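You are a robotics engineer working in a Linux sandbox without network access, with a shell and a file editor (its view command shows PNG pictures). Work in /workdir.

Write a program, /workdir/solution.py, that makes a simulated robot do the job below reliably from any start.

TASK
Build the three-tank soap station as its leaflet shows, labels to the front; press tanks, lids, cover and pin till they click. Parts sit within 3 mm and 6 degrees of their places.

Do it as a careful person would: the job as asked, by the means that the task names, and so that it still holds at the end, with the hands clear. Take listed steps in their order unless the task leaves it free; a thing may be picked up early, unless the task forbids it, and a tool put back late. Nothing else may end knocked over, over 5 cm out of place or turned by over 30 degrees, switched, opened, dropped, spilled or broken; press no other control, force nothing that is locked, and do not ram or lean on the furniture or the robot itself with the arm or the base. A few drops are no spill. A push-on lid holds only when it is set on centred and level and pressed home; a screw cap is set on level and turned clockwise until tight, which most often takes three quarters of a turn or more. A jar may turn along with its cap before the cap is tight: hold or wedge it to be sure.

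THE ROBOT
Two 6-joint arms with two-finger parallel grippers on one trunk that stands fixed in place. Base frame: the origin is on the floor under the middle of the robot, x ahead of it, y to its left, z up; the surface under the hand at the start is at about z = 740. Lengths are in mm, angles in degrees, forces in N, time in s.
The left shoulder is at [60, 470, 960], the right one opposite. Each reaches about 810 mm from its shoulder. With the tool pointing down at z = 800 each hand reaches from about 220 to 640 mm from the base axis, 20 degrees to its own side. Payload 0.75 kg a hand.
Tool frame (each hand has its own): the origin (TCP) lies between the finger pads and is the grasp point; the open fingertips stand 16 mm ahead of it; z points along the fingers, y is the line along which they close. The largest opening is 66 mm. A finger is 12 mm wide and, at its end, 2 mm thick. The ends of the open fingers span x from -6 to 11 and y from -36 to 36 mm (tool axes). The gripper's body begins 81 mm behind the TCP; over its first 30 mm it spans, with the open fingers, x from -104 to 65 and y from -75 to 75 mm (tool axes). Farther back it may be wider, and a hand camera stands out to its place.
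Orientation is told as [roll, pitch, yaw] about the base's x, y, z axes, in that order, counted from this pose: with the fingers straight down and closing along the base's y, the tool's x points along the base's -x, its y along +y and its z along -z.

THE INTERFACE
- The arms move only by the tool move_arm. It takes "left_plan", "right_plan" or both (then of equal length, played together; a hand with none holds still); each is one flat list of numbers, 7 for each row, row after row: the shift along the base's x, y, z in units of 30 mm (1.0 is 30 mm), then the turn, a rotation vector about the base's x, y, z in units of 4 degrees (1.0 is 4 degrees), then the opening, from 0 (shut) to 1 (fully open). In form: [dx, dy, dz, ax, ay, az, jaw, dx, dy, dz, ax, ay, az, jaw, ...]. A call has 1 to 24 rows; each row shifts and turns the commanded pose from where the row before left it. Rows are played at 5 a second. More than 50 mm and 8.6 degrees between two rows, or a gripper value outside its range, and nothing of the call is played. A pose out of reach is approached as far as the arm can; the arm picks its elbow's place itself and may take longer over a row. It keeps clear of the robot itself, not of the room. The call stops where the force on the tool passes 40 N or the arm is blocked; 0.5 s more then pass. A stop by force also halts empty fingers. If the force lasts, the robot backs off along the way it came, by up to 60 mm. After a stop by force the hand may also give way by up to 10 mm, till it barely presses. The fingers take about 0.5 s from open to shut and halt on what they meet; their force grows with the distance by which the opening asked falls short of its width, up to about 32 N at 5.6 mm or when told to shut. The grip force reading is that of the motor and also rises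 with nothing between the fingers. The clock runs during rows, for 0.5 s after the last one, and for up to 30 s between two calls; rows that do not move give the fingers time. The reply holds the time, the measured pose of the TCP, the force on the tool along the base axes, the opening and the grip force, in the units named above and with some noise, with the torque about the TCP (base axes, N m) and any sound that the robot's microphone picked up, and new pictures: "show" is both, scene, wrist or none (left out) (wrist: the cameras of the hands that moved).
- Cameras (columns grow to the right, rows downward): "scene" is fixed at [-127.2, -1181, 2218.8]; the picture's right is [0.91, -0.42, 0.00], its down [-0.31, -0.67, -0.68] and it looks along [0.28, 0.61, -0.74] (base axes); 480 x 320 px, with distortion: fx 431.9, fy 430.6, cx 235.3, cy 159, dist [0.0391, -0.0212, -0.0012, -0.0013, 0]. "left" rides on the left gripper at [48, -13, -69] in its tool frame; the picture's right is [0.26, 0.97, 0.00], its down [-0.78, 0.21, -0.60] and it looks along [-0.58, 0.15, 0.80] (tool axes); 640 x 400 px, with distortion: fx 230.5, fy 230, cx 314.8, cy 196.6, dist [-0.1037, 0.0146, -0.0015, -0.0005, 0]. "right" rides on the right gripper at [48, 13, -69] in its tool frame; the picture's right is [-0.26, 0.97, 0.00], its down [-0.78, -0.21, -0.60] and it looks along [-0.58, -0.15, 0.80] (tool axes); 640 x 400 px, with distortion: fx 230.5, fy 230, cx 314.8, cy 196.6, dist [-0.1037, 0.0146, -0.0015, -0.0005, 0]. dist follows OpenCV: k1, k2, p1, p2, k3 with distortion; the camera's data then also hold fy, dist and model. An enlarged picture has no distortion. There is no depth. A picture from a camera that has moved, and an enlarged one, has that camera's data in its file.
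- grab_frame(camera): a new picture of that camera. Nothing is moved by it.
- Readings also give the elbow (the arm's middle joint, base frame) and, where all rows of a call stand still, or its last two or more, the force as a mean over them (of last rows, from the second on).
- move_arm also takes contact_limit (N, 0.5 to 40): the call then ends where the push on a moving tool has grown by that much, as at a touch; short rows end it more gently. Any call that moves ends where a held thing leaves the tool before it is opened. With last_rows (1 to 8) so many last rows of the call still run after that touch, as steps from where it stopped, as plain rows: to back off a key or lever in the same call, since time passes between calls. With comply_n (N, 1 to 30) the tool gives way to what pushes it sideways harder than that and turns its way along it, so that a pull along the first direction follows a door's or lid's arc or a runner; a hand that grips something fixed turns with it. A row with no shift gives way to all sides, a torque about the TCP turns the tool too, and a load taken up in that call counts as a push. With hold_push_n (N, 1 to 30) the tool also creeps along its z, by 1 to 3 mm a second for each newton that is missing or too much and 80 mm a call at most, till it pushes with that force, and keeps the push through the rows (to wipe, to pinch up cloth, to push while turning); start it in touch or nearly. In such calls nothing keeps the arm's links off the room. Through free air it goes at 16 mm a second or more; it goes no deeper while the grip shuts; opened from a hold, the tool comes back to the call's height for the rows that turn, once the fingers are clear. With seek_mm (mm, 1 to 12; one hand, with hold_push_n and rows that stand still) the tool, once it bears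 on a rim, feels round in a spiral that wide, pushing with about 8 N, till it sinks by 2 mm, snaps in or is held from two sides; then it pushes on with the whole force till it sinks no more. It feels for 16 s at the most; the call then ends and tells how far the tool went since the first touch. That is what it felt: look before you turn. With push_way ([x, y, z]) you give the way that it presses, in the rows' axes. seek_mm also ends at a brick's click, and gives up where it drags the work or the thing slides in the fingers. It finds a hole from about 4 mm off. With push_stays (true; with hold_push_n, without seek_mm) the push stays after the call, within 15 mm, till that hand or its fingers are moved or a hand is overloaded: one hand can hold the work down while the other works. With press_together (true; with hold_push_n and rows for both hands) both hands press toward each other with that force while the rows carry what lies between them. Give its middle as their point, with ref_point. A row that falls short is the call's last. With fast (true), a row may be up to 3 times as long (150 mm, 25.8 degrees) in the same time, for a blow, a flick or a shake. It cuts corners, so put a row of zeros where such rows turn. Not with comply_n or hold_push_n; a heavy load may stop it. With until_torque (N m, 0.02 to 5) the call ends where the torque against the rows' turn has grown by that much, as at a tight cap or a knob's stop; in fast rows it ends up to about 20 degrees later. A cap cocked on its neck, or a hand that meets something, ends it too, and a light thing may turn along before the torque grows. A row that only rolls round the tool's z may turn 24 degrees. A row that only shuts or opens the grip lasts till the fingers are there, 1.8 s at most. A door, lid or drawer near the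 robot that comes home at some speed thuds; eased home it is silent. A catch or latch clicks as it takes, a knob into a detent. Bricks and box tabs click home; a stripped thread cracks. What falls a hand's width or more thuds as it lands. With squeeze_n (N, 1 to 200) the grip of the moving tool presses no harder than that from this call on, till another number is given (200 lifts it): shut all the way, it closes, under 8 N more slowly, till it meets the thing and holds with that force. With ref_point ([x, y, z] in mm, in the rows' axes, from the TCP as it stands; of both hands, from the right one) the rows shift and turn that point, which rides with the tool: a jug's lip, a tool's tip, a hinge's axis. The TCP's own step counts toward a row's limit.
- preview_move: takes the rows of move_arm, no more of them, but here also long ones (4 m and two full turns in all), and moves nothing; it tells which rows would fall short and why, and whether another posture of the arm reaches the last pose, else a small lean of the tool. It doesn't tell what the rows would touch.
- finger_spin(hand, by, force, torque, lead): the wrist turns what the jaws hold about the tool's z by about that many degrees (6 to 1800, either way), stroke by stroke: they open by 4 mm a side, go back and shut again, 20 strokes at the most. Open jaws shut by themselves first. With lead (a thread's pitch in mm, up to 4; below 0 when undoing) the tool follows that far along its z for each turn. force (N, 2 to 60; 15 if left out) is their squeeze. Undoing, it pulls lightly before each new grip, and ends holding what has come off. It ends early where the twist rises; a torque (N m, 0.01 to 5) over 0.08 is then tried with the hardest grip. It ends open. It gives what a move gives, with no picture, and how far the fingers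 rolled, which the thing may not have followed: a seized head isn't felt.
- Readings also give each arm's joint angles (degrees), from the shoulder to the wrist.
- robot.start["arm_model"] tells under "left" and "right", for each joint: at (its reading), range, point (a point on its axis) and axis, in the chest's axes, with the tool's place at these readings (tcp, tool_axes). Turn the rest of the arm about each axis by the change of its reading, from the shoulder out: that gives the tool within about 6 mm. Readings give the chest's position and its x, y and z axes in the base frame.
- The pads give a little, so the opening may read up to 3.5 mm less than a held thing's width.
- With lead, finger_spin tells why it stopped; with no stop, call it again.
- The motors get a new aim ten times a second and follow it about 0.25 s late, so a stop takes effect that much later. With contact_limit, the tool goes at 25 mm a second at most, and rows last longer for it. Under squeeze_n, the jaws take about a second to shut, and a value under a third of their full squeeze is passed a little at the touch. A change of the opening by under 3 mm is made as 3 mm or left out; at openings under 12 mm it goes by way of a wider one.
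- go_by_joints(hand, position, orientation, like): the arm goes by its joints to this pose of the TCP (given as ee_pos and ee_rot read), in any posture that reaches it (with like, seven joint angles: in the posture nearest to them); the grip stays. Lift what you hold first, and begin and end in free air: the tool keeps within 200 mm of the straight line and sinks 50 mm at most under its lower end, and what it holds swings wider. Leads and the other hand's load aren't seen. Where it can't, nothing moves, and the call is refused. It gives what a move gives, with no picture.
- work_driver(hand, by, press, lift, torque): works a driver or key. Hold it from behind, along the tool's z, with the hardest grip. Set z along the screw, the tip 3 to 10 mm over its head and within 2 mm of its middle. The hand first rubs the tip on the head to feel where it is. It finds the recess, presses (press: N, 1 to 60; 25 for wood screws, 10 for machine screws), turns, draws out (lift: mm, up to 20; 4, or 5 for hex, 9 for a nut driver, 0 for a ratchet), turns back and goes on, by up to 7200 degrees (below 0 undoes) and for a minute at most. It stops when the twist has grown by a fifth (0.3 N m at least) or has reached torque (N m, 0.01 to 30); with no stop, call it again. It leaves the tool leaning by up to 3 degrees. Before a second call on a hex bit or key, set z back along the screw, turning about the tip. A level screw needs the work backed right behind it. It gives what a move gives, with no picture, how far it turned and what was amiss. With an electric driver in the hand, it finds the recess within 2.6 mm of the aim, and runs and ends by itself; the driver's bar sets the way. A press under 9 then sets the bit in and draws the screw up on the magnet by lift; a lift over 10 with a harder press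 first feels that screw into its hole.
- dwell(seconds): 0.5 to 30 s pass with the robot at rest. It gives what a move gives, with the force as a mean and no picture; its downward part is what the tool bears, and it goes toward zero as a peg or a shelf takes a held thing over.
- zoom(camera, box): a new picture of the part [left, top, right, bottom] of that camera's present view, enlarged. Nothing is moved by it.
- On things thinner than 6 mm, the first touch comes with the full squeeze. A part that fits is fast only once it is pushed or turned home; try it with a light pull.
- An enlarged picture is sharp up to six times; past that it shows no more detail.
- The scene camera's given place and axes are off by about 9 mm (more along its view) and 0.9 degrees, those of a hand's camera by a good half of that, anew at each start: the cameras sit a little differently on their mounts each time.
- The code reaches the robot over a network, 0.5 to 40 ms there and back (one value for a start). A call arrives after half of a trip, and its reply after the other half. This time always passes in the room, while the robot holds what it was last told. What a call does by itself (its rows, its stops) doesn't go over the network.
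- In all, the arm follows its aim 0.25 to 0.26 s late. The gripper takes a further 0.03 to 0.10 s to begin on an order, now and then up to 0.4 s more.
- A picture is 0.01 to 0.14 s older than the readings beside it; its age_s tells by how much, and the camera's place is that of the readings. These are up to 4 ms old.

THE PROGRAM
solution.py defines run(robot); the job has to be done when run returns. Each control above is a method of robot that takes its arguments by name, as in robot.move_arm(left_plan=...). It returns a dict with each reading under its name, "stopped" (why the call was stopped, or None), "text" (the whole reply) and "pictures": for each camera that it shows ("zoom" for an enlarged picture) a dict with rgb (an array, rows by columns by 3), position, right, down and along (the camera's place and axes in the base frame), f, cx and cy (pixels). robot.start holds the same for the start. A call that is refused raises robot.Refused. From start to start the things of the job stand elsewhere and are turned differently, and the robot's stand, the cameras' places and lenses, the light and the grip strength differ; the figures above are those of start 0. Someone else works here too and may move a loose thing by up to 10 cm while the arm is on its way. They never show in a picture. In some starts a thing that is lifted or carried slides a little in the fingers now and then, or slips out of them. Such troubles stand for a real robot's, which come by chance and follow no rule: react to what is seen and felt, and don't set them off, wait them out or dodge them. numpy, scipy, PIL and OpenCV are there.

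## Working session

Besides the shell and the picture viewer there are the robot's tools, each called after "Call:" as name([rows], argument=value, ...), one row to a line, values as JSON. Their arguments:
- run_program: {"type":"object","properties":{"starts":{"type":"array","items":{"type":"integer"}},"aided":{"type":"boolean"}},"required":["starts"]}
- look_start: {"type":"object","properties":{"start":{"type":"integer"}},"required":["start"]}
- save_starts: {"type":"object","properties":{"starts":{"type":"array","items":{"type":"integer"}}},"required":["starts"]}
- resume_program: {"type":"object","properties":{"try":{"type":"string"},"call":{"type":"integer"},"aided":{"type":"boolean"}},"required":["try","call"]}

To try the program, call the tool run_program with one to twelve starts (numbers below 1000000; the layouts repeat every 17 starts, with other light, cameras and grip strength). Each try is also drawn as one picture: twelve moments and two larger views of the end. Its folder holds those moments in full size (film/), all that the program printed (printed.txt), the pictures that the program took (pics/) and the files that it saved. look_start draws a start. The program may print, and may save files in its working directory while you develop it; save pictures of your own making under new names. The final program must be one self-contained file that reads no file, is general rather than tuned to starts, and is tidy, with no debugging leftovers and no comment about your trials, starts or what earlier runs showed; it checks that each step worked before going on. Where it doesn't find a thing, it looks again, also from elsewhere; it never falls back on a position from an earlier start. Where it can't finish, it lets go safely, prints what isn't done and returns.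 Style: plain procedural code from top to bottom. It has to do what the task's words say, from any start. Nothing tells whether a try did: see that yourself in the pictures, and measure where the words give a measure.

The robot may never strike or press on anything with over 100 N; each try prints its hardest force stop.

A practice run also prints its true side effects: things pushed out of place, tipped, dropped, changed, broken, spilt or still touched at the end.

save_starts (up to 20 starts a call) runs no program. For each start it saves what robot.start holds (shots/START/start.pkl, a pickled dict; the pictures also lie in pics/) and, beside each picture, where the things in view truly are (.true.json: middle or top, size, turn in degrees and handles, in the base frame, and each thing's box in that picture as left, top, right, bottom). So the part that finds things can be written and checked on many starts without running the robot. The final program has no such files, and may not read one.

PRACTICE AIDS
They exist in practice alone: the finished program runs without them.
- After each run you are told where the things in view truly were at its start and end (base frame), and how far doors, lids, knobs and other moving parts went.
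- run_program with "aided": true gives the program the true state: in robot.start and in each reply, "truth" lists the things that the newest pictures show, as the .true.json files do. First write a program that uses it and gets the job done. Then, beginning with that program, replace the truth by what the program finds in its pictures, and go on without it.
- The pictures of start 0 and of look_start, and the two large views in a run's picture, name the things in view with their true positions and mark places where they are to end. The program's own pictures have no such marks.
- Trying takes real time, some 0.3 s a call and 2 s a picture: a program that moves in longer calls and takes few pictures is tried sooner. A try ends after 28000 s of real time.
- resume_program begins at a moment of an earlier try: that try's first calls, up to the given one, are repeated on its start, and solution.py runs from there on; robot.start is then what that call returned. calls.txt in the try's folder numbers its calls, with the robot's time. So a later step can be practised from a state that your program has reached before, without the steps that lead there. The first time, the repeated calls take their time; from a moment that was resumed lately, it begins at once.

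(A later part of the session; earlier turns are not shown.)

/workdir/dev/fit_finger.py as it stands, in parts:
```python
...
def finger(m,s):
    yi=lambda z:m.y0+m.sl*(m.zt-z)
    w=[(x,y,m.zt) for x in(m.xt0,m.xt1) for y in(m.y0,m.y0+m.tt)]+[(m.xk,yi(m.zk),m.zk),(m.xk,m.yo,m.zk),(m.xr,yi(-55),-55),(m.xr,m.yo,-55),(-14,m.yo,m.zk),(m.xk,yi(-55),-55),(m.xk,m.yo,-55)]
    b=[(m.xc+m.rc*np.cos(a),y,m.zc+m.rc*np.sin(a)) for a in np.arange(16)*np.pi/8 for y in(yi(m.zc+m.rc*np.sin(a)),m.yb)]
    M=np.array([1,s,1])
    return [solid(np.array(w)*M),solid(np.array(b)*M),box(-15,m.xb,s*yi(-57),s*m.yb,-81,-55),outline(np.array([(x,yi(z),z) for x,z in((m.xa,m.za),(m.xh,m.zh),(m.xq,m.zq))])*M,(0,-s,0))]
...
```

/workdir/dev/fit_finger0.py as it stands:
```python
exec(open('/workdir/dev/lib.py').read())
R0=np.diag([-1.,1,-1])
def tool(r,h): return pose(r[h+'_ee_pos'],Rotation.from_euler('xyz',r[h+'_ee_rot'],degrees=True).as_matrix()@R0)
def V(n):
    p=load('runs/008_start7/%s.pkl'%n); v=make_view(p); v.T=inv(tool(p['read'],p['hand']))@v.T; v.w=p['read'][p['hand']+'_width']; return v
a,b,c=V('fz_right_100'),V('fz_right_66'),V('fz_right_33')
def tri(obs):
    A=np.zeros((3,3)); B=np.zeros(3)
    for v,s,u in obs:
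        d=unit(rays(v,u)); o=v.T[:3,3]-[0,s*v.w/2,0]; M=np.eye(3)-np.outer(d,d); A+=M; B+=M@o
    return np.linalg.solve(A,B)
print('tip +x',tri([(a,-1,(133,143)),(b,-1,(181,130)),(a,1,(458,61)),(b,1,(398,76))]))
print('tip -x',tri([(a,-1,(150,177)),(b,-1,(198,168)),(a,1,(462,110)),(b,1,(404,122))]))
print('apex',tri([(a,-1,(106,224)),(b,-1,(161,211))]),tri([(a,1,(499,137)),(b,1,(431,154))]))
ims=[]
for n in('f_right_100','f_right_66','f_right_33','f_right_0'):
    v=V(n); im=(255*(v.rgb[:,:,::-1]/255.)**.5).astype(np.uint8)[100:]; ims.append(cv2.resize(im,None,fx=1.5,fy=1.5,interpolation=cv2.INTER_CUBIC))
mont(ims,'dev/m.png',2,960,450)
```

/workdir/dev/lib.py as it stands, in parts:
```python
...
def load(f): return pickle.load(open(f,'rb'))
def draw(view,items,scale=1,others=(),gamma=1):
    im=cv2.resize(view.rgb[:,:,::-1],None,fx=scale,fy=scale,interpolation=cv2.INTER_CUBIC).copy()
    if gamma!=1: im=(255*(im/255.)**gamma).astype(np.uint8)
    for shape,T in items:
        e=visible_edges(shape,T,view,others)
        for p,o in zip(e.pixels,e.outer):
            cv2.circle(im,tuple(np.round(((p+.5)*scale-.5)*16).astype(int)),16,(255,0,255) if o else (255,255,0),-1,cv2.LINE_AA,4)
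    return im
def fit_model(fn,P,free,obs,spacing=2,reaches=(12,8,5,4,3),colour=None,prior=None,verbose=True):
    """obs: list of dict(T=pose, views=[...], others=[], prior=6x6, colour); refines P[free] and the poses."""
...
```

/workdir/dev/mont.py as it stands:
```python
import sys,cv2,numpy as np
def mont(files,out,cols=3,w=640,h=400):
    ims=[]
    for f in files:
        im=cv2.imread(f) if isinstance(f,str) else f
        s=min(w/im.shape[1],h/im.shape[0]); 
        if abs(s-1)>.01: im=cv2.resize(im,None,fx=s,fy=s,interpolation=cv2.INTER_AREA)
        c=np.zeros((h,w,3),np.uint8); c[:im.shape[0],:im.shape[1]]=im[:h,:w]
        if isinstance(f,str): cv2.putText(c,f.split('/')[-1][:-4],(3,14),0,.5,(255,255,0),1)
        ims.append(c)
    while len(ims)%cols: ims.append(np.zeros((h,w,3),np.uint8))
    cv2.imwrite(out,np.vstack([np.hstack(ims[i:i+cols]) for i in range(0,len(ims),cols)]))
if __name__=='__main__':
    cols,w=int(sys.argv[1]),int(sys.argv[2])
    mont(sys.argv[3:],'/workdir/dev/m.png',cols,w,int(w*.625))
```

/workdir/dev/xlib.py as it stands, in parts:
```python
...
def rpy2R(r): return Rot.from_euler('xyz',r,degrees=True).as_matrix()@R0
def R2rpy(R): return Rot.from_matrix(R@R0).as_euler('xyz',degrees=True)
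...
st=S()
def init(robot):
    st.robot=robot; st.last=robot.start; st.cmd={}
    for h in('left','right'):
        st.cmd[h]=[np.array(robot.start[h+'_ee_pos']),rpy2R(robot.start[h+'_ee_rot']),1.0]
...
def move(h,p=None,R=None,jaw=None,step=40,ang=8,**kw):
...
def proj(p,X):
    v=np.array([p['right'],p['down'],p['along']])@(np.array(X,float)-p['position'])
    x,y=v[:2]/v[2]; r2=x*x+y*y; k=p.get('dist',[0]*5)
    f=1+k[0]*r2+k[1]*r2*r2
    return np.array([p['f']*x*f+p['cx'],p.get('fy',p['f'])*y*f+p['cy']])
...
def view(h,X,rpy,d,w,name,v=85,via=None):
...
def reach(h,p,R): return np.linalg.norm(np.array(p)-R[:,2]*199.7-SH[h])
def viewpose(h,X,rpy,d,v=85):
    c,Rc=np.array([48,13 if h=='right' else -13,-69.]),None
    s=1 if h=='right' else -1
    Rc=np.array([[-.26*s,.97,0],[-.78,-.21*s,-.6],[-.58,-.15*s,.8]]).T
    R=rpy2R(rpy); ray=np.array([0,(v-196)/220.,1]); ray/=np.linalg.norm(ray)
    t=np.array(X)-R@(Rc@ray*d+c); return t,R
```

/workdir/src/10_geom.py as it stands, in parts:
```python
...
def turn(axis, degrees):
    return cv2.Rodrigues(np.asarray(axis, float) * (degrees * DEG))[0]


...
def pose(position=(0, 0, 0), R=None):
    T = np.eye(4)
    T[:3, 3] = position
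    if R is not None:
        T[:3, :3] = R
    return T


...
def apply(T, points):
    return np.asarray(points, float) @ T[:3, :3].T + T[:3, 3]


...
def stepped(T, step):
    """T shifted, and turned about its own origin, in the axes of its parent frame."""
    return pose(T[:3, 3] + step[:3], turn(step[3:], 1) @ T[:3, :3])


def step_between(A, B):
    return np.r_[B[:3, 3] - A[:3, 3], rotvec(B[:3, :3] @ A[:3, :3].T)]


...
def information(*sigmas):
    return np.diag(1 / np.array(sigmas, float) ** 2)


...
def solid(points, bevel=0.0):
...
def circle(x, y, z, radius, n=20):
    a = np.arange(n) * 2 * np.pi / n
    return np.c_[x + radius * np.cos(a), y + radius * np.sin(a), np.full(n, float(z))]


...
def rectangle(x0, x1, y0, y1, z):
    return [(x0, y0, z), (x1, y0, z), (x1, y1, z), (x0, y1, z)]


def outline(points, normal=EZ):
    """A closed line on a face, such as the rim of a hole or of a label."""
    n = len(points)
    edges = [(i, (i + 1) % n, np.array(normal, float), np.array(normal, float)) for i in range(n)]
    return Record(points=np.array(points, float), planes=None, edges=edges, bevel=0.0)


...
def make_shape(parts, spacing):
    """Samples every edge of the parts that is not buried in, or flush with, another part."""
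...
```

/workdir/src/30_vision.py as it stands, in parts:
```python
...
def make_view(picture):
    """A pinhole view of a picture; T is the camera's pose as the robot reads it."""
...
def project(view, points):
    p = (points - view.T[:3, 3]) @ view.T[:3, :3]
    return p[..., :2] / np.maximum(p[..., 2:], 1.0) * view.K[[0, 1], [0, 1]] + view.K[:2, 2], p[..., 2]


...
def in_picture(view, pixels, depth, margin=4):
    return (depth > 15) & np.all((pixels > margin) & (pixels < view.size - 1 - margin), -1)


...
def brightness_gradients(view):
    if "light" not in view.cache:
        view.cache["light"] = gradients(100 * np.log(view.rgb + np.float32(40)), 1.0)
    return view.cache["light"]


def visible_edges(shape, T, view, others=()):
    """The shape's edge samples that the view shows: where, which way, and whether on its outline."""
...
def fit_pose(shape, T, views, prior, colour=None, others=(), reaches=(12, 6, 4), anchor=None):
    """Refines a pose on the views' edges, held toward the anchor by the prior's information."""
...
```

View /workdir/dev/m.png

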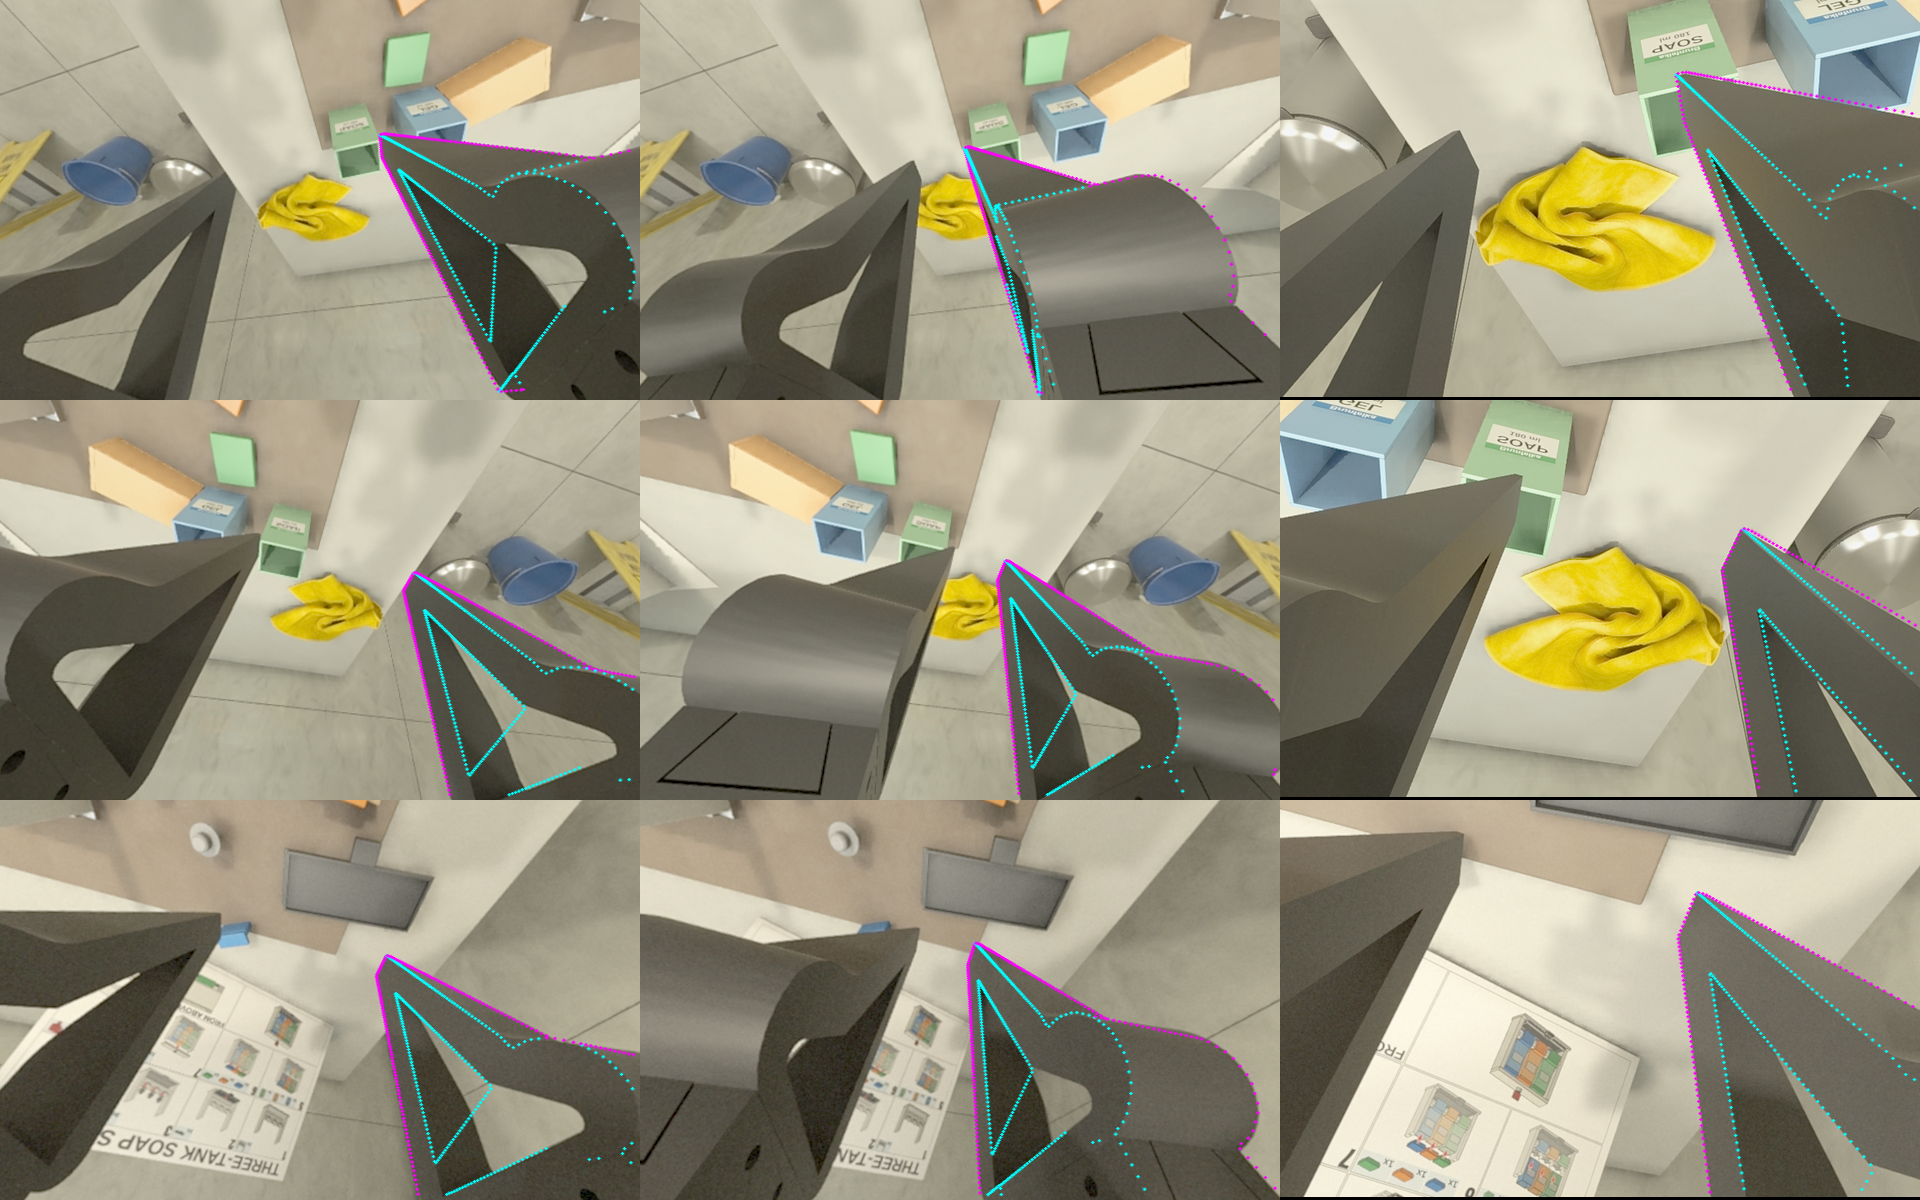

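```bash
cd /workdir; cat >> src/30_vision.py <<'E'


def edge_maps(view, spread, colour=None):
    """For 16 directions, how near each pixel is to an edge (or to the colour's outline) facing that way."""
    key = ("maps", spread, colour)
    if key not in view.cache:
        gx, gy = colour_gradients(view, colour) if colour else brightness_gradients(view)
        gx, gy, maps = gx.mean(-1), gy.mean(-1), []
        disc = cv2.getStructuringElement(cv2.MORPH_ELLIPSE, (2 * spread + 1,) * 2)
        for a in np.arange(16 if colour else 8) * np.pi / 8:
            c, s = np.float32(np.cos(a)), np.float32(np.sin(a))
            across, along = cv2.blur(gx * c + gy * s, (3, 3)), cv2.blur(np.abs(gy * c - gx * s), (3, 3))
            merit = np.maximum((-30 * across - 30 * along if colour else np.abs(across) - 1.5 * along) - 0.3, 0)
            maps.append(cv2.GaussianBlur(cv2.dilate(merit / (merit + 1.5), disc), (0, 0), 0.7 * spread))
        view.cache[key] = np.array(maps if colour else maps * 2)
    return view.cache[key]


def score_steps(edges, T, steps, spread, colour=None, most=250):
    """How well the edges would lie on the picture after each of many steps of the pose."""
    use = np.flatnonzero(edges.outer) if colour else np.arange(len(edges.index))
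    if len(use) < 8:
        return np.zeros(len(steps))
    use = use[::len(use) // most + 1]
    turns = Rotation.from_rotvec(steps[:, 3:] * DEG).as_matrix()
    world = (edges.points[use] @ T[:3, :3].T) @ turns.transpose(0, 2, 1) + (T[:3, 3] + steps[:, :3])[:, None]
    pixels, depth = project(edges.view, world)
    seen = in_picture(edges.view, pixels, depth)
    x, y = np.moveaxis(np.where(seen[..., None], pixels + 0.5, 0).astype(int), -1, 0)
    direction = np.round(np.arctan2(edges.normal[use, 1], edges.normal[use, 0]) * 8 / np.pi).astype(int) % 16
    return np.where(seen, edge_maps(edges.view, spread, colour)[direction, y, x], 0.15).mean(1)


def search_pose(shape, T, view, sigmas, colour=None, others=(), tries=3, spreads=(6, 4, 2), samples=1500):
    """A few likely poses round T, by random steps that narrow on the best."""
    rng, found = np.random.default_rng(1), []
    edges, sigmas = visible_edges(shape, T, view, others), np.array(sigmas, float)
    steps = rng.normal(size=(samples, 6)) * sigmas
    scores = score_steps(edges, T, steps, spreads[0], colour)
    corners = shape.corners[::len(shape.corners) // 12 + 1]
    for i in np.argsort(-scores)[:150]:
        guess = stepped(T, steps[i])
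        pixels = project(view, apply(guess, corners))[0]
        if all(np.median(np.linalg.norm(pixels - p, axis=1)) > 1.5 * spreads[0] for _, p in found):
            found.append((guess, pixels))
            if len(found) == tries:
                break
    poses = []
    for guess, _ in found:
        for k, spread in enumerate(spreads):
            steps = rng.normal(size=(samples // 3, 6)) * sigmas * 0.4 / 2 ** k * rng.random((samples // 3, 1))
            scores = score_steps(visible_edges(shape, guess, view, others), guess, steps, spread, colour)
            guess = stepped(guess, steps[np.argsort(-scores)[:4]].mean(0))
        poses.append(guess)
    return poses
E
cat > dev/fit_finger2.py <<'E'
exec(open('/workdir/dev/fit_finger.py').read().split("if __name__")[0])
P=load('dev/finger.pkl'); P['xr']=-26.5
def both(m,w):
    out=[]
    for s in(1,-1):
        for p in finger(m,s):
            pts=p.points+[0,s*w/2,0]; out.append(solid(pts) if p.planes is not None else outline(pts,(0,-s,0)))
    return out
sh=make_shape(both(Record(**P),66),1.5); obs=[]; t0=time.time()
for s in range(17):
    d=load(f'shots/{s}/start.pkl')
    for h in('left','right'):
        v=make_view(d['pictures'][h]); v.T=inv(tool(d,h))@v.T
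        fs=[fit_pose(sh,T,[v],information(6,6,6,.4,.4,.4),anchor=np.eye(4)) for T in search_pose(sh,np.eye(4),v,(5,5,5,0,0,0))]
        f=max(fs,key=lambda f:f.score); obs.append(dict(T=f.T,T0=np.eye(4),views=[v],prior=information(4,4,4,.4,.4,.4)))
        if s<4: print(s,h,step_between(np.eye(4),f.T),[round(g.score,2) for g in fs])
print(time.time()-t0)
S=np.array([step_between(np.eye(4),o['T']) for o in obs]); print(S.mean(0),S.std(0),abs(S).max(0))
P,sh=fit_model(lambda m:both(m,66),P,[k for k in P if k not in('y0','xt0','zt')],obs,spacing=1.5,reaches=(4,4,3),verbose=True)
S=np.array([step_between(np.eye(4),o['T']) for o in obs]); print(S.mean(0),S.std(0),abs(S).max(0))
E
python3 dev/fit_finger2.py
```

```text
0 left [-1.31 -2.98 -3.42  0.38  0.18 -0.02] [np.float64(0.5), np.float64(0.5), np.float64(0.5)]
0 right [ 0.65 -2.99  3.6  -0.04  0.37 -0.16] [np.float64(0.46), np.float64(0.46), np.float64(0.46)]
1 left [-4.61 -2.27  3.13  0.16 -0.21 -0.04] [np.float64(0.52), np.float64(0.52), np.float64(0.52)]
1 right [ 2.63  0.8  -3.57  0.4   0.22  0.3 ] [np.float64(0.47), np.float64(0.43), np.float64(0.5)]
2 left [-2.87 -3.69  8.39  0.24 -0.23 -0.08] [np.float64(0.49), np.float64(0.49), np.float64(0.49)]
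2 right [ 6.66  4.09 -4.76 -0.41 -0.35  0.  ] [np.float64(0.51), np.float64(0.5), np.float64(0.51)]
3 left [-2.54 -3.37 -3.9  -0.1   0.21  0.33] [np.float64(0.45), np.float64(0.51), np.float64(0.52)]
3 right [-2.9   5.57  0.06  0.15  0.19 -0.14] [np.float64(0.49), np.float64(0.49), np.float64(0.49)]
8.952881336212158
[ 0.07 -1.13  0.68  0.01  0.1   0.04] [3.58 3.76 4.07 0.31 0.22 0.27] [10.27  7.5   9.74  0.6   0.52  0.73]
xt1=8.18, tt=1.61, sl=0.10, xk=18.76, zk=-37.73?, yo=25.74, xr=-27.25, xc=18.19, zc=-49.26, rc=9.23, yb=25.33, xb=19.35, xa=1.88, za=-1.02, xh=10.29, zh=-43.23, xq=-15.23, zq=-49.05
scores [0.51 0.5  0.55 0.57 0.52 0.56 0.55 0.55 0.57 0.52 0.45 0.53 0.57 0.29 0.54 0.54 0.58 0.51 0.54 0.47 0.57 0.56 0.44 0.49 0.51 0.55 0.48 0.49 0.59 0.54 0.55 0.57 0.56
 0.54]
[ 0.03 -1.13  0.51 -0.01  0.18  0.03] [3.6  3.76 4.21 0.33 0.24 0.31] [10.37  7.49  9.7   0.69  0.58  0.98]
```

```bash
cd /workdir
cat dev/xlib.py > solution.py; cat >> solution.py <<'E'
def run(robot):
    init(robot); rng=np.random.default_rng(3); data=[]
    S=np.array([t['centre'] for t in robot.start['truth'] if t['name']=='tank stand'][0])
    move('right',[300,-450,1080]); move('left',[300,450,1080])
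    for h,sg in(('right',-1),('left',1)):
        k=0
        while k<26:
            rpy=[rng.uniform(-45,45),rng.uniform(-80,10),rng.uniform(-80,80)]
            if rng.random()<.3: rpy=R2rpy(rpy2R(rpy)@np.diag([-1,-1,1]))
            X=S+[0,rng.uniform(-40,40),rng.uniform(-40,20)]
            t,R=viewpose(h,X,rpy,rng.uniform(200,380),rng.uniform(90,150))
            w=t-R[:,2]*200
            if reach(h,t,R)>585 or reach(h,t,R)<300 or R[2,2]>0.05: continue
            if not(t[2]>1020 or (t[0]<S[0]-130 and t[2]>920)) or w[0]<130 or (t[2]<1060 and R[2,2]>-.3 and t[0]>S[0]-130): continue
            if w[1]*sg<-150: continue
            k+=1
            p=st.cmd[h][0].copy()
            if p[2]<1020 or t[2]<1020:
                p[2]=max(p[2],1050); move(h,p); move(h,[t[0],t[1],max(1050,t[2])],R)
            r=move(h,t,R); r0=r
            r=robot.dwell(seconds=0.5)
            pic=robot.grab_frame(camera=h)['pictures'][h]
            u=proj(pic,S); box=np.clip([u[0]-150,u[1]-94,u[0]+150,u[1]+94],0,[640,400,640,400])
            z=robot.zoom(camera=h,box=[int(b) for b in box])['pictures']['zoom']
            data.append(dict(h=h,t=t,R=R,r={a:b for a,b in r.items() if a not in('pictures','text')},r0={a:b for a,b in r0.items() if a not in('pictures',)},pics=[pic,z]))
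        move(h,[st.cmd[h][0][0],st.cmd[h][0][1],1080]); move(h,[300,450*sg,1080],rpy2R([0,0,0]))
    pickle.dump((S,robot.start,data),open('cal.pkl','wb'))
E
```

```text
(no output)
```

Call:
run_program(starts=[11,1,8], aided=true)

```text
start 11: the program crashed; ended at 207 s after 230 calls; force stops 0; side effects: none; picture: runs/009_start11/film.png
truly, at the start (base frame, mm): drip pan middle [509.0, 190.0, 758.0], turned -90.0 degrees; pump unit middle [295.0, 255.0, 778.0], turned -90.0 degrees; green push plate middle [457.0, 55.0, 768.0], turned -79.0 degrees; pump unit middle [295.0, 180.0, 778.0], turned -90.0 degrees; orange push plate middle [436.0, 213.0, 768.0], turned -84.0 degrees; pump unit middle [295.0, 105.0, 778.0], turned -90.0 degrees; blue push plate middle [409.0, 370.0, 750.0], turned 18.0 degrees; soap tank middle [524.0, -506.0, 773.0], turned -139.0 degrees; soap lid middle [425.0, -380.0, 758.0], turned -90.0 degrees; lotion tank middle [521.0, -267.0, 773.0], turned -117.0 degrees; lotion lid middle [445.0, -486.0, 758.0], turned 74.0 degrees; gel tank middle [540.0, -380.0, 799.0], turned -90.0 degrees; gel lid middle [358.0, -178.0, 758.0], turned 179.0 degrees; top cover middle [315.0, -380.0, 772.0], turned -90.0 degrees; lock pin middle [299.0, 20.0, 756.0], turned 117.0 degrees; tank stand middle [445.0, -100.0, 850.0], turned -90.0 degrees
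truly, at the end (base frame, mm): drip pan middle [509.0, 190.0, 758.0], turned -90.0 degrees; pump unit middle [295.0, 255.0, 778.0], turned -90.0 degrees; green push plate middle [457.0, 55.0, 768.0], turned -79.0 degrees; pump unit middle [295.0, 180.0, 778.0], turned -90.0 degrees; orange push plate middle [436.0, 213.0, 768.0], turned -84.0 degrees; pump unit middle [295.0, 105.0, 778.0], turned -90.0 degrees; blue push plate middle [409.0, 370.0, 750.0], turned 18.0 degrees; soap tank middle [524.0, -506.0, 773.0], turned -139.0 degrees; soap lid middle [425.0, -380.0, 758.0], turned -90.0 degrees; lotion tank middle [521.0, -267.0, 773.0], turned -117.0 degrees; lotion lid middle [445.0, -486.0, 758.0], turned 74.0 degrees; gel tank middle [540.0, -380.0, 799.0], turned -90.0 degrees; gel lid middle [358.0, -178.0, 758.0], turned 179.0 degrees; top cover middle [315.0, -380.0, 772.0], turned -90.0 degrees; lock pin middle [299.0, 20.0, 756.0], turned 117.0 degrees; tank stand middle [445.0, -100.0, 850.0], turned -90.0 degrees
Traceback (most recent call last):
  File "solution.py", line 92, in run
    z=robot.zoom(camera=h,box=[int(b) for b in box])['pictures']['zoom']
      ~~~~~~~~~~^^^^^^^^^^^^^^^^^^^^^^^^^^^^^^^^^^^^
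Refused: the box must be [left, top, right, bottom]

start 1: the program ran to its end; ended at 253 s after 290 calls; force stops 0; side effects: none; picture: runs/009_start1/film.png
truly, at the start (base frame, mm): drip pan middle [559.0, 240.0, 758.0], turned -90.0 degrees; pump unit middle [401.0, 326.0, 776.0], turned -14.0 degrees; green push plate middle [416.0, 68.0, 768.0], turned -16.0 degrees; pump unit middle [345.0, 230.0, 778.0], turned -90.0 degrees; orange push plate middle [469.0, 291.0, 768.0], turned 148.0 degrees; pump unit middle [380.0, 143.0, 776.0], turned 62.0 degrees; blue push plate middle [461.0, 203.0, 768.0], turned 77.0 degrees; soap tank middle [590.0, -420.0, 799.0], turned -90.0 degrees; soap lid middle [475.0, -330.0, 758.0], turned -90.0 degrees; lotion tank middle [590.0, -240.0, 799.0], turned -90.0 degrees; lotion lid middle [475.0, -420.0, 758.0], turned -90.0 degrees; gel tank middle [590.0, -330.0, 799.0], turned -90.0 degrees; gel lid middle [519.0, -224.0, 758.0], turned 39.0 degrees; top cover middle [365.0, -330.0, 772.0], turned -90.0 degrees; lock pin middle [296.0, -366.0, 748.0], turned 30.0 degrees; tank stand middle [495.0, -50.0, 850.0], turned -90.0 degrees
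truly, at the end (base frame, mm): drip pan middle [559.0, 240.0, 758.0], turned -90.0 degrees; pump unit middle [401.0, 326.0, 776.0], turned -14.0 degrees; green push plate middle [416.0, 68.0, 768.0], turned -16.0 degrees; pump unit middle [345.0, 230.0, 778.0], turned -90.0 degrees; orange push plate middle [469.0, 291.0, 768.0], turned 148.0 degrees; pump unit middle [380.0, 143.0, 776.0], turned 62.0 degrees; blue push plate middle [461.0, 203.0, 768.0], turned 77.0 degrees; soap tank middle [590.0, -420.0, 799.0], turned -90.0 degrees; soap lid middle [475.0, -330.0, 758.0], turned -90.0 degrees; lotion tank middle [590.0, -240.0, 799.0], turned -90.0 degrees; lotion lid middle [475.0, -420.0, 758.0], turned -90.0 degrees; gel tank middle [590.0, -330.0, 799.0], turned -90.0 degrees; gel lid middle [519.0, -224.0, 758.0], turned 39.0 degrees; top cover middle [365.0, -330.0, 772.0], turned -90.0 degrees; lock pin middle [296.0, -366.0, 748.0], turned 30.0 degrees

start 8: the program crashed; ended at 158 s after 174 calls; force stops 0; side effects: none; picture: runs/009_start8/film.png
truly, at the start (base frame, mm): drip pan middle [509.0, 290.0, 758.0], turned -90.0 degrees; pump unit middle [295.0, 355.0, 778.0], turned -90.0 degrees; green push plate middle [423.0, 184.0, 760.0], turned 124.0 degrees; pump unit middle [295.0, 280.0, 778.0], turned -90.0 degrees; orange push plate middle [415.0, 368.0, 768.0], turned 129.0 degrees; pump unit middle [419.0, 279.0, 776.0], turned 82.0 degrees; blue push plate middle [445.0, 424.0, 758.0], turned -174.0 degrees; soap tank middle [540.0, -370.0, 799.0], turned -90.0 degrees; soap lid middle [425.0, -280.0, 758.0], turned -90.0 degrees; lotion tank middle [540.0, -190.0, 799.0], turned -90.0 degrees; lotion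 lid middle [413.0, -388.0, 758.0], turned -64.0 degrees; gel tank middle [540.0, -280.0, 799.0], turned -90.0 degrees; gel lid middle [288.0, -64.0, 758.0], turned 49.0 degrees; top cover middle [315.0, -280.0, 772.0], turned -90.0 degrees; lock pin middle [446.0, -162.0, 756.0], turned -28.0 degrees; tank stand middle [445.0, 0.0, 850.0], turned -90.0 degrees
truly, at the end (base frame, mm): drip pan middle [509.0, 290.0, 758.0], turned -90.0 degrees; green push plate middle [423.0, 184.0, 760.0], turned 124.0 degrees; pump unit middle [295.0, 280.0, 778.0], turned -90.0 degrees; orange push plate middle [415.0, 368.0, 768.0], turned 129.0 degrees; blue push plate middle [445.0, 424.0, 758.0], turned -174.0 degrees; soap tank middle [540.0, -370.0, 799.0], turned -90.0 degrees; soap lid middle [425.0, -280.0, 758.0], turned -90.0 degrees; lotion tank middle [540.0, -190.0, 799.0], turned -90.0 degrees; lotion lid middle [413.0, -388.0, 758.0], turned -64.0 degrees; gel tank middle [540.0, -280.0, 799.0], turned -90.0 degrees; gel lid middle [288.0, -64.0, 758.0], turned 49.0 degrees; top cover middle [315.0, -280.0, 772.0], turned -90.0 degrees; lock pin middle [446.0, -162.0, 756.0], turned -28.0 degrees; tank stand middle [445.0, 0.0, 850.0], turned -90.0 degrees; dispenser board middle [420.0, 0.0, 762.0], turned -90.0 degrees
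Traceback (most recent call last):
  File "solution.py", line 92, in run
    z=robot.zoom(camera=h,box=[int(b) for b in box])['pictures']['zoom']
      ~~~~~~~~~~^^^^^^^^^^^^^^^^^^^^^^^^^^^^^^^^^^^^
Refused: the box must be [left, top, right, bottom]
```

```bash
cd /workdir; cat > src/20_shapes.py <<'E'


# ----------------------------------------------------------------------------
# The kit. Each part's frame is as it sits in the stand: x to the back, z up
# ----------------------------------------------------------------------------

def stand_parts():
    parts = [box(-40, 40, -108, 108, 0, 10, 0.8), box(32, 40, -93, 93, 10, 20, 0.5),
             box(-32, 32, -94, 94, 62, 78), box(-18, -13, -94, 94, 78, 81.8), box(23, 28, -94, 94, 78, 81.8)]
    for side in (-1, 1):
        parts += [box(-21.5, 31.5, 94 * side, 108 * side, 10, 200, 0.3), outline(circle(5, 101 * side, 200, 4.45))]
    for y in (-60, 0, 60):
        parts += [outline(circle(5, y, 78, 10.4)), outline(rectangle(-28, -22, y - 15.6, y + 15.6, 78))]
    for y in (-90, -30, 30, 90):
        section = ((-3.4, 78), (3.4, 78), (-3.4, 90), (3.4, 90), (0, 98))
        parts.append(solid([(x, y + dy, z) for x in (-10, 20) for dy, z in section]))
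    return parts


def finger_parts(side):
    """One finger with its tip's inner face at y = 0, in the tool's frame."""
    def inner(z):
        return 0.1 * (16 - z)

    wedge = [(x, y, 16) for x in (-2, 8.1) for y in (0, 1.65)] + [(-14, 25.5, -37.5)]
    wedge += [(x, y, z) for x, z in ((18.7, -37.5), (18.7, -55), (-27.3, -55)) for y in (inner(z), 25.5)]
    knuckle = [(x, y, z) for x, z, _ in circle(18.3, -49.4, 0, 9.1, 16) for y in (inner(z), 25.5)]
    window = [(x, inner(z), z) for x, z in ((1.85, -1.2), (10.2, -43.4), (-15.4, -49.1))]
    mirror = np.array([1, side, 1])
    return [solid(wedge * mirror), solid(knuckle * mirror), box(-15, 19.4, 7.3 * side, 25.5 * side, -81, -55),
            outline(window * mirror, (0, -side, 0))]


def moved_parts(parts, shift):
    return [outline(p.points + shift, p.edges[0][2]) if p.planes is None else solid(p.points + shift, p.bevel)
            for p in parts]


def fingers_shape(width):
    return make_shape([p for side in (-1, 1) for p in moved_parts(finger_parts(side), side * width / 2 * EY)], 1.5)


STAND = make_shape(stand_parts(), 3)
FINGERS = {side: make_shape(finger_parts(side), 20) for side in (-1, 1)}


def finger_blockers(T, width):
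    return [(FINGERS[side], T @ pose(side * width / 2 * EY)) for side in (-1, 1)]
E
cat > src/25_arm.py <<'E'


# ----------------------------------------------------------------------------
# Arm kinematics. Joints are counted for both arms as for the right one
# ----------------------------------------------------------------------------

UPPER_ARM, FOREARM, HAND = np.array([60.0, 0, 300]), 300.0, 199.7
JOINT_AXES = (EZ, EY, EY, EZ, EY, EZ)
JOINT_LINKS = (0 * EZ, UPPER_ARM, FOREARM * EZ, 0 * EZ, 0 * EZ, HAND * EZ)
JOINT_LIMITS = np.array([[-175, 175], [-104, 70], [2, 178], [-175, 175], [-105, 126], [-175, 175]], float)


def read_joints(reply, hand):
    mirror = -1 if hand == "left" else 1
    return np.delete(reply[hand + "_joint angles"], 2) * np.array([mirror, 1, 1, mirror, 1, mirror])


def read_pose(reply, hand):
    R = Rotation.from_euler("xyz", reply[hand + "_ee_rot"], degrees=True).as_matrix()
    return pose(reply[hand + "_ee_pos"], R @ np.diag([-1.0, 1, -1]))


def forward(shoulder, joints):
    """The tool's pose, and each joint's place and axis."""
    R, p, places, axes = np.eye(3), shoulder, [], []
    for angle, axis, link in zip(joints, JOINT_AXES, JOINT_LINKS):
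        places.append(p)
        axes.append(R @ axis)
        R = R @ turn(axis, angle)
        p = p + R @ link
    return pose(p, R), np.array(places), np.array(axes)
E
cat > dev/cal1.py <<'E'
exec(open('/workdir/dev/lib.py').read())
SH={'left':np.array([60,470,960.]),'right':np.array([60,-470,960.])}
S,start,data=load(sys.argv[1]+'/cal.pkl'); TS=pose(S-[0,0,100]); FS=fingers_shape(66); out=[]; mount={}
for h in SH:
    vs=[]
    for d in [d for d in data if d['h']==h][:8]:
        v=make_view(d['pics'][0]); v.T=inv(read_pose(d['r'],h))@v.T; vs.append(v)
    fs=[fit_pose(FS,T,vs,information(5,5,5,.3,.3,.3),anchor=np.eye(4)) for T in search_pose(FS,np.eye(4),vs[0],(5,5,5,0,0,0))]
    f=max(fs,key=lambda f:f.score); mount[h]=f.T; print(h,step_between(np.eye(4),f.T),f.score)
t0=time.time(); ims=[]
for d in data:
    h=d['h']; Tr=read_pose(d['r'],h); q=read_joints(d['r'],h); vs=[make_view(p) for p in d['pics']]
    for v in vs: v.T=inv(mount[h])@inv(Tr)@v.T
    T0=inv(Tr)@TS; oth=finger_blockers(np.eye(4),66)
    # search about the tool
    gs=search_pose(STAND,T0,vs[0],(14,14,14,2.5,2.5,2.5),others=oth,samples=3000,tries=4)
    fs=[fit_pose(STAND,T,vs[:1],information(30,30,30,5,5,5),others=oth,reaches=(6,4)) for T in gs]
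    f=max(fs,key=lambda f:f.score); f=fit_pose(STAND,f.T,vs,information(30,30,30,5,5,5),others=oth,reaches=(8,5,4))
    Tt=TS@inv(f.T)
    print(h[0],'q',q.round(0),'fk %.1f %.1f'%gap(forward(SH[h],q)[0],Tr),'track',step_between(pose(d['t'],d['R']),Tr).round(1),'true',step_between(Tr,Tt).round(1),'%.2f'%f.score)
    out.append(dict(h=h,q=q,Tr=Tr,Tt=Tt,f=f,cmd=pose(d['t'],d['R']),r=d['r'])); ims.append(draw(vs[1],[(STAND,f.T)],others=oth))
print(time.time()-t0)
pickle.dump((TS,mount,out),open(sys.argv[1]+'/calfit.pkl','wb')); mont(ims[::4],'dev/m.png',4,480,300)
E
python3 dev/cal1.py runs/009_start1 | sed 's/  */ /g; s/\. / /g'
```

```text
left [-4.67 -1.99 3.7 0.19 0.04 -0 ] 0.36254795545123575
right [ 3.6 2.34 -3.36 0.09 0.5 0.32] 0.23732421828702377
r q [ 52 10 84 -20 71 175.] fk 0.2 0.1 track [-25.1 -81.2 14.9 -8.8 4.5 30.5] true [ 3.2 -1.2 0.2 0.4 0.2 -1.1] 0.53
r q [ 10 2 86 28 83 -56.] fk 0.6 0.1 track [-27.2 -78.7 16.5 -7.6 -18.2 24.3] true [ 0.3 0.8 -1.5 -0.3 1.5 -0.6] 0.44
r q [ 36 -31 137 7 21 -176.] fk 0.4 0.1 track [-18.4 -81.7 25.9 -9.2 -8.1 10.6] true [ 1.7 -0.2 -1.5 0.4 0.8 -0.7] 0.54
r q [ 43 -21 116 -16 42 -166.] fk 0.7 0.1 track [-19.6 -83.1 20 -9 -4.5 12.5] true [ 2.4 -1 -1.2 0.4 0.5 -0.9] 0.49
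r q [ 78 12 114 -70 76 -51.] fk 0.7 0.1 track [-17.8 -83.7 24.7 -14.1 2.6 7.6] true [ 2.5 -1.7 1.7 0.7 -0.5 -0.7] 0.58
r q [ 63 21 79 -26 81 41.] fk 0.3 0.1 track [-19.9 -81.1 10.1 -9.3 3.9 13.9] true [ 1.1 -0.7 -0.3 0.1 0.3 -1.2] 0.56
r q [ 23 9 81 29 67 126.] fk 0.5 0.1 track [-15.3 -79.5 4.9 -3.7 -6.1 14.3] true [ 1.4 1.1 -0.1 0 1 -0.9] 0.49
r q [ 23 -7 112 37 43 169.] fk 0.4 0.1 track [ 91.9 -26.9 40.4 -52.6 -64.5 111.8] true [ 3.2 8.6 9.7 -2.4 1.7 -0.8] 0.41
r q [ 24 -2 122 53 30 150.] fk 0.3 0.1 track [ 76.6 -163.5 44.8 -92.7 -59.7 105.1] true [ 0.7 0.4 -0.8 0.3 1.1 -0.6] 0.43
r q [ 23 -8 106 34 48 175.] fk 0.9 0.1 track [ 144.2 -138.6 23.2 -88.5 -64.4 128.2] true [ 2 0.3 -2 0.1 1.2 -0.7] 0.45
r q [ 23 -8 107 34 48 176.] fk 0.6 0.1 track [ -34.6 -146.7 45.7 35.1 -7.4 1.9] true [ 1.9 0.3 -1.7 0.1 1.2 -0.7] 0.43
r q [ 12 26 53 23 126 61.] fk 0.6 0.1 track [ -39.3 -137.2 50.8 -17.1 36.1 -7.7] true [ 1.8 1.2 0.5 -0.5 1.2 -0.9] 0.48
r q [ 55 5 74 -29 108 25.] fk 0.6 0.0 track [ -36.2 -132.3 43.7 -24.2 -1.9 -32.8] true [-59.4 -2.9 -19 0.1 -8.8 -1.2] 0.40
r q [ 71 -1 163 -140 76 15.] fk 0.1 0.1 track [ -39 -135.1 54.9 34.3 -12.1 15.8] true [ 2 -0.4 1.7 1.2 0.5 -0.1] 0.53
r q [ 22 -30 133 -122 -22 -19.] fk 0.5 0.1 track [ -43.3 -136.8 49 38.4 -7.7 -4.3] true [ 2.8 -0.3 -2 0.6 0.5 -0.8] 0.42
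r q [-19 -21 142 -94 -83 -74.] fk 0.4 0.1 track [ -40.3 -135.6 53.6 38.6 8 2.3] true [ 3.1 2.4 -2.2 0.2 1.3 -0.5] 0.47
r q [ 44 -22 123 -175 -57 -74.] fk 1.0 0.1 track [ -22.2 -170.5 54.8 26.2 53.2 -32.1] true [ 3.4 1.3 0.1 0.6 0.4 -0.9] 0.64
r q [ 31 3 84 -173 -100 -113.] fk 0.6 0.1 track [ -65 -152.3 49.7 -15.3 29.6 -67.8] true [ 3.3 1.7 -0.7 0.1 0.2 -1.2] 0.59
r q [ 43 -11 116 -175 -58 -69.] fk 0.5 0.1 track [ -35.8 -195.2 53.1 29.9 45.8 -24.8] true [ 3.7 1.4 0.1 0.6 0.3 -0.9] 0.62
r q [ 31 -16 109 -175 -77 -110.] fk 0.5 0.1 track [-37.3 -61.9 44.6 4.9 56.8 -89.7] true [ 3.2 1.9 -0.4 0.4 0.4 -1 ] 0.60
r q [ 32 -16 119 -175 -65 -110.] fk 0.6 0.1 track [ -48.4 -170.1 53.2 29 50.3 -92.3] true [ 2.6 2 0.1 0.4 0.3 -1 ] 0.61
r q [ 30 -12 105 -150 -60 -12.] fk 0.5 0.1 track [ -45.8 -168.5 43.1 47.3 41.4 -88.7] true [ 7.8 5.1 7.4 -0.9 1.6 -1.3] 0.43
r q [ -1 -28 128 -109 -78 -58.] fk 0.3 0.0 track [ -44.5 -170.3 46.9 49.4 83.4 -50.5] true [ 3.4 1.5 -1.3 0 1.2 -0.9] 0.51
r q [ -11 -9 111 -124 -103 -86.] fk 0.4 0.1 track [ -50 -168.7 48.5 17.7 92.3 -56.7] true [ 2.7 2 -1.1 -0.3 1.1 -0.9] 0.52
r q [ -7 -6 106 -129 -104 -92.] fk 0.4 0.1 track [-111.5 -199.4 73.6 6 -62.3 106.9] true [ 2.6 2.1 -1.1 -0.3 0.9 -1 ] 0.53
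r q [ 29 -50 176 -18 -47 -112.] fk 0.4 0.2 track [ -65.4 -222.7 123 -135.8 -87.8 44 ] true [ 1.4 1.8 -1.7 0.4 1.2 -0.2] 0.44
l q [-44 4 101 -22 35 -57.] fk 0.5 0.1 track [-3 3.6 0.5 0.5 -0.4 0.5] true [ 2.7 3.5 -1.7 0.9 2.1 -1.3] 0.55
l q [-75 -2 126 78 38 -92.] fk 0.7 0.1 track [ 0.7 1.7 7.6 -0.7 0 -0.8] true [15.3 10.4 1.2 1.5 -0.4 2.2] 0.53
l q [-41 23 64 -18 75 -14.] fk 0.5 0.2 track [-1.3 1.1 1.8 -0.8 0.3 -0 ] true [ 1.7 5.4 0.4 0.9 2.3 -1.6] 0.50
l q [-53 30 53 6 82 10.] fk 0.7 0.1 track [-0.2 2.6 1.2 -0.5 1.3 -0.1] true [ 2.4 7.4 -0.9 1.7 2.5 -0.6] 0.53
l q [-72 14 94 42 47 -61.] fk 0.6 0.0 track [ 0.4 1.5 4.2 -0.5 0.1 -0.7] true [ 9.9 10.2 -3 2.3 1 1.3] 0.58
l q [ -74 31 57 33 78 -107.] fk 0.3 0.1 track [-1.3 -0.3 -0.7 0.5 -0.6 -0.4] true [ 6.5 8.9 -1.7 2.2 1.9 0.7] 0.57
l q [ -65 30 57 26 74 -175.] fk 0.5 0.1 track [-39.9 -21 -38.2 42.2 -7 -51.9] true [ 6.6 9.4 -2.2 1.9 2 0.3] 0.48
l q [-86 21 107 78 53 -89.] fk 0.2 0.1 track [-38.7 -16.4 -8.5 48.5 -24.4 -35.8] true [14.6 9.3 2.6 1.6 -0.5 2.4] 0.55
l q [-27 28 66 -42 82 117.] fk 0.7 0.2 track [-39.8 -17.8 -9.8 -16.1 -36.3 -51.2] true [ 0.7 2.8 0.6 -0.5 1.4 -2.1] 0.48
l q [-83 34 54 51 89 155.] fk 0.6 0.1 track [-38.3 -17.2 -15.1 54.8 5.7 -35.1] true [ 8.3 10.8 -0.9 2.2 1.5 1.5] 0.53
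l q [-69 6 127 112 22 -69.] fk 0.7 0.1 track [-37.8 -16 -8 34.8 -37.6 -39.9] true [18.4 6.6 3.6 0.1 -1.6 2 ] 0.58
l q [-55 -4 122 53 1 46.] fk 0.3 0.1 track [-160.3 -66.3 -1.3 -23.1 29.4 41.8] true [13 8.4 -7 1.8 0.2 2.1] 0.55
l q [-58 -6 123 -18 2 138.] fk 0.4 0.1 track [ -8.8 -34.6 88.9 74.7 -111.7 -93.8] true [ 2.2 1.2 -2.9 1.6 1.7 -0.7] 0.59
l q [-74 25 52 26 85 161.] fk 0.8 0.1 track [ -7.8 -38.8 79.3 95.4 -9.4 -134.4] true [ 7 10.2 -2.2 2.1 1.8 0.1] 0.52
l q [-68 -6 114 40 20 114.] fk 0.3 0.1 track [ -9.3 -32.6 103.6 91.2 -90.8 -101 ] true [13 9.5 -3.5 2.1 0.6 1.5] 0.56
l q [-57 8 76 0 67 171.] fk 0.7 0.1 track [ -9 -34.8 91 57.9 -51.1 -144.4] true [10.2 6.5 3 1.8 3.1 -0.6] 0.44
l q [-58 12 71 2 71 175.] fk 0.2 0.1 track [-31.8 77.1 86.5 11.7 17.6 -57 ] true [ 5 8.2 -1.9 1.6 2 -0.7] 0.51
l q [-58 12 62 2 78 175.] fk 0.6 0.0 track [-149.6 -10.5 99.7 13.8 6.9 7.5] true [-17.2 3.5 19.2 1.8 -0.1 0.3] 0.25
l q [-59 11 81 3 62 174.] fk 0.8 0.1 track [-28 105.1 83.1 -88.2 35.2 114.1] true [12.6 9.9 6.1 1.4 4 -0.7] 0.49
l q [-55 2 89 -8 55 175.] fk 0.7 0.1 track [-24.7 45.5 116.2 -53.9 69.1 88.3] true [ 4.6 6.5 -1.9 1.5 1.9 -0.9] 0.53
l q [-54 4 74 -9 68 175.] fk 0.6 0.1 track [-126.2 -17.7 126.3 -11.9 75.7 125.8] true [ 4.8 6.4 -1.2 1.5 1.9 -1.1] 0.44
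l q [-95 35 56 59 100 84.] fk 0.5 0.1 track [-115.3 -9.2 111.1 -114.8 -3.4 81.7] true [ 9 11.5 -0.4 2.3 1.1 1.9] 0.57
l q [-95 43 24 63 110 108.] fk 0.6 0.0 track [-109.2 33.3 107.9 -117.4 4.6 123.6] true [ 8 10.6 -3.2 2.2 1.9 1.4] 0.53
l q [-33 -2 79 -26 86 29.] fk 0.4 0.1 track [-100.7 39 119.7 -30.9 113.7 126.8] true [ 1.6 5 0.3 0.6 2 -2.1] 0.45
l q [-82 -17 120 41 45 -52.] fk 0.3 0.0 track [-105.9 42.6 129.2 -115.9 98.4 81.1] true [11.8 9.9 -3.3 2.4 0.8 1.2] 0.51
l q [-68 -16 95 26 59 119.] fk 1.1 0.1 track [-106.9 42.8 128.8 -61.8 88.5 134.4] true [ 8.1 9 -5 2.2 1.5 0.4] 0.45
20.15693950653076
```

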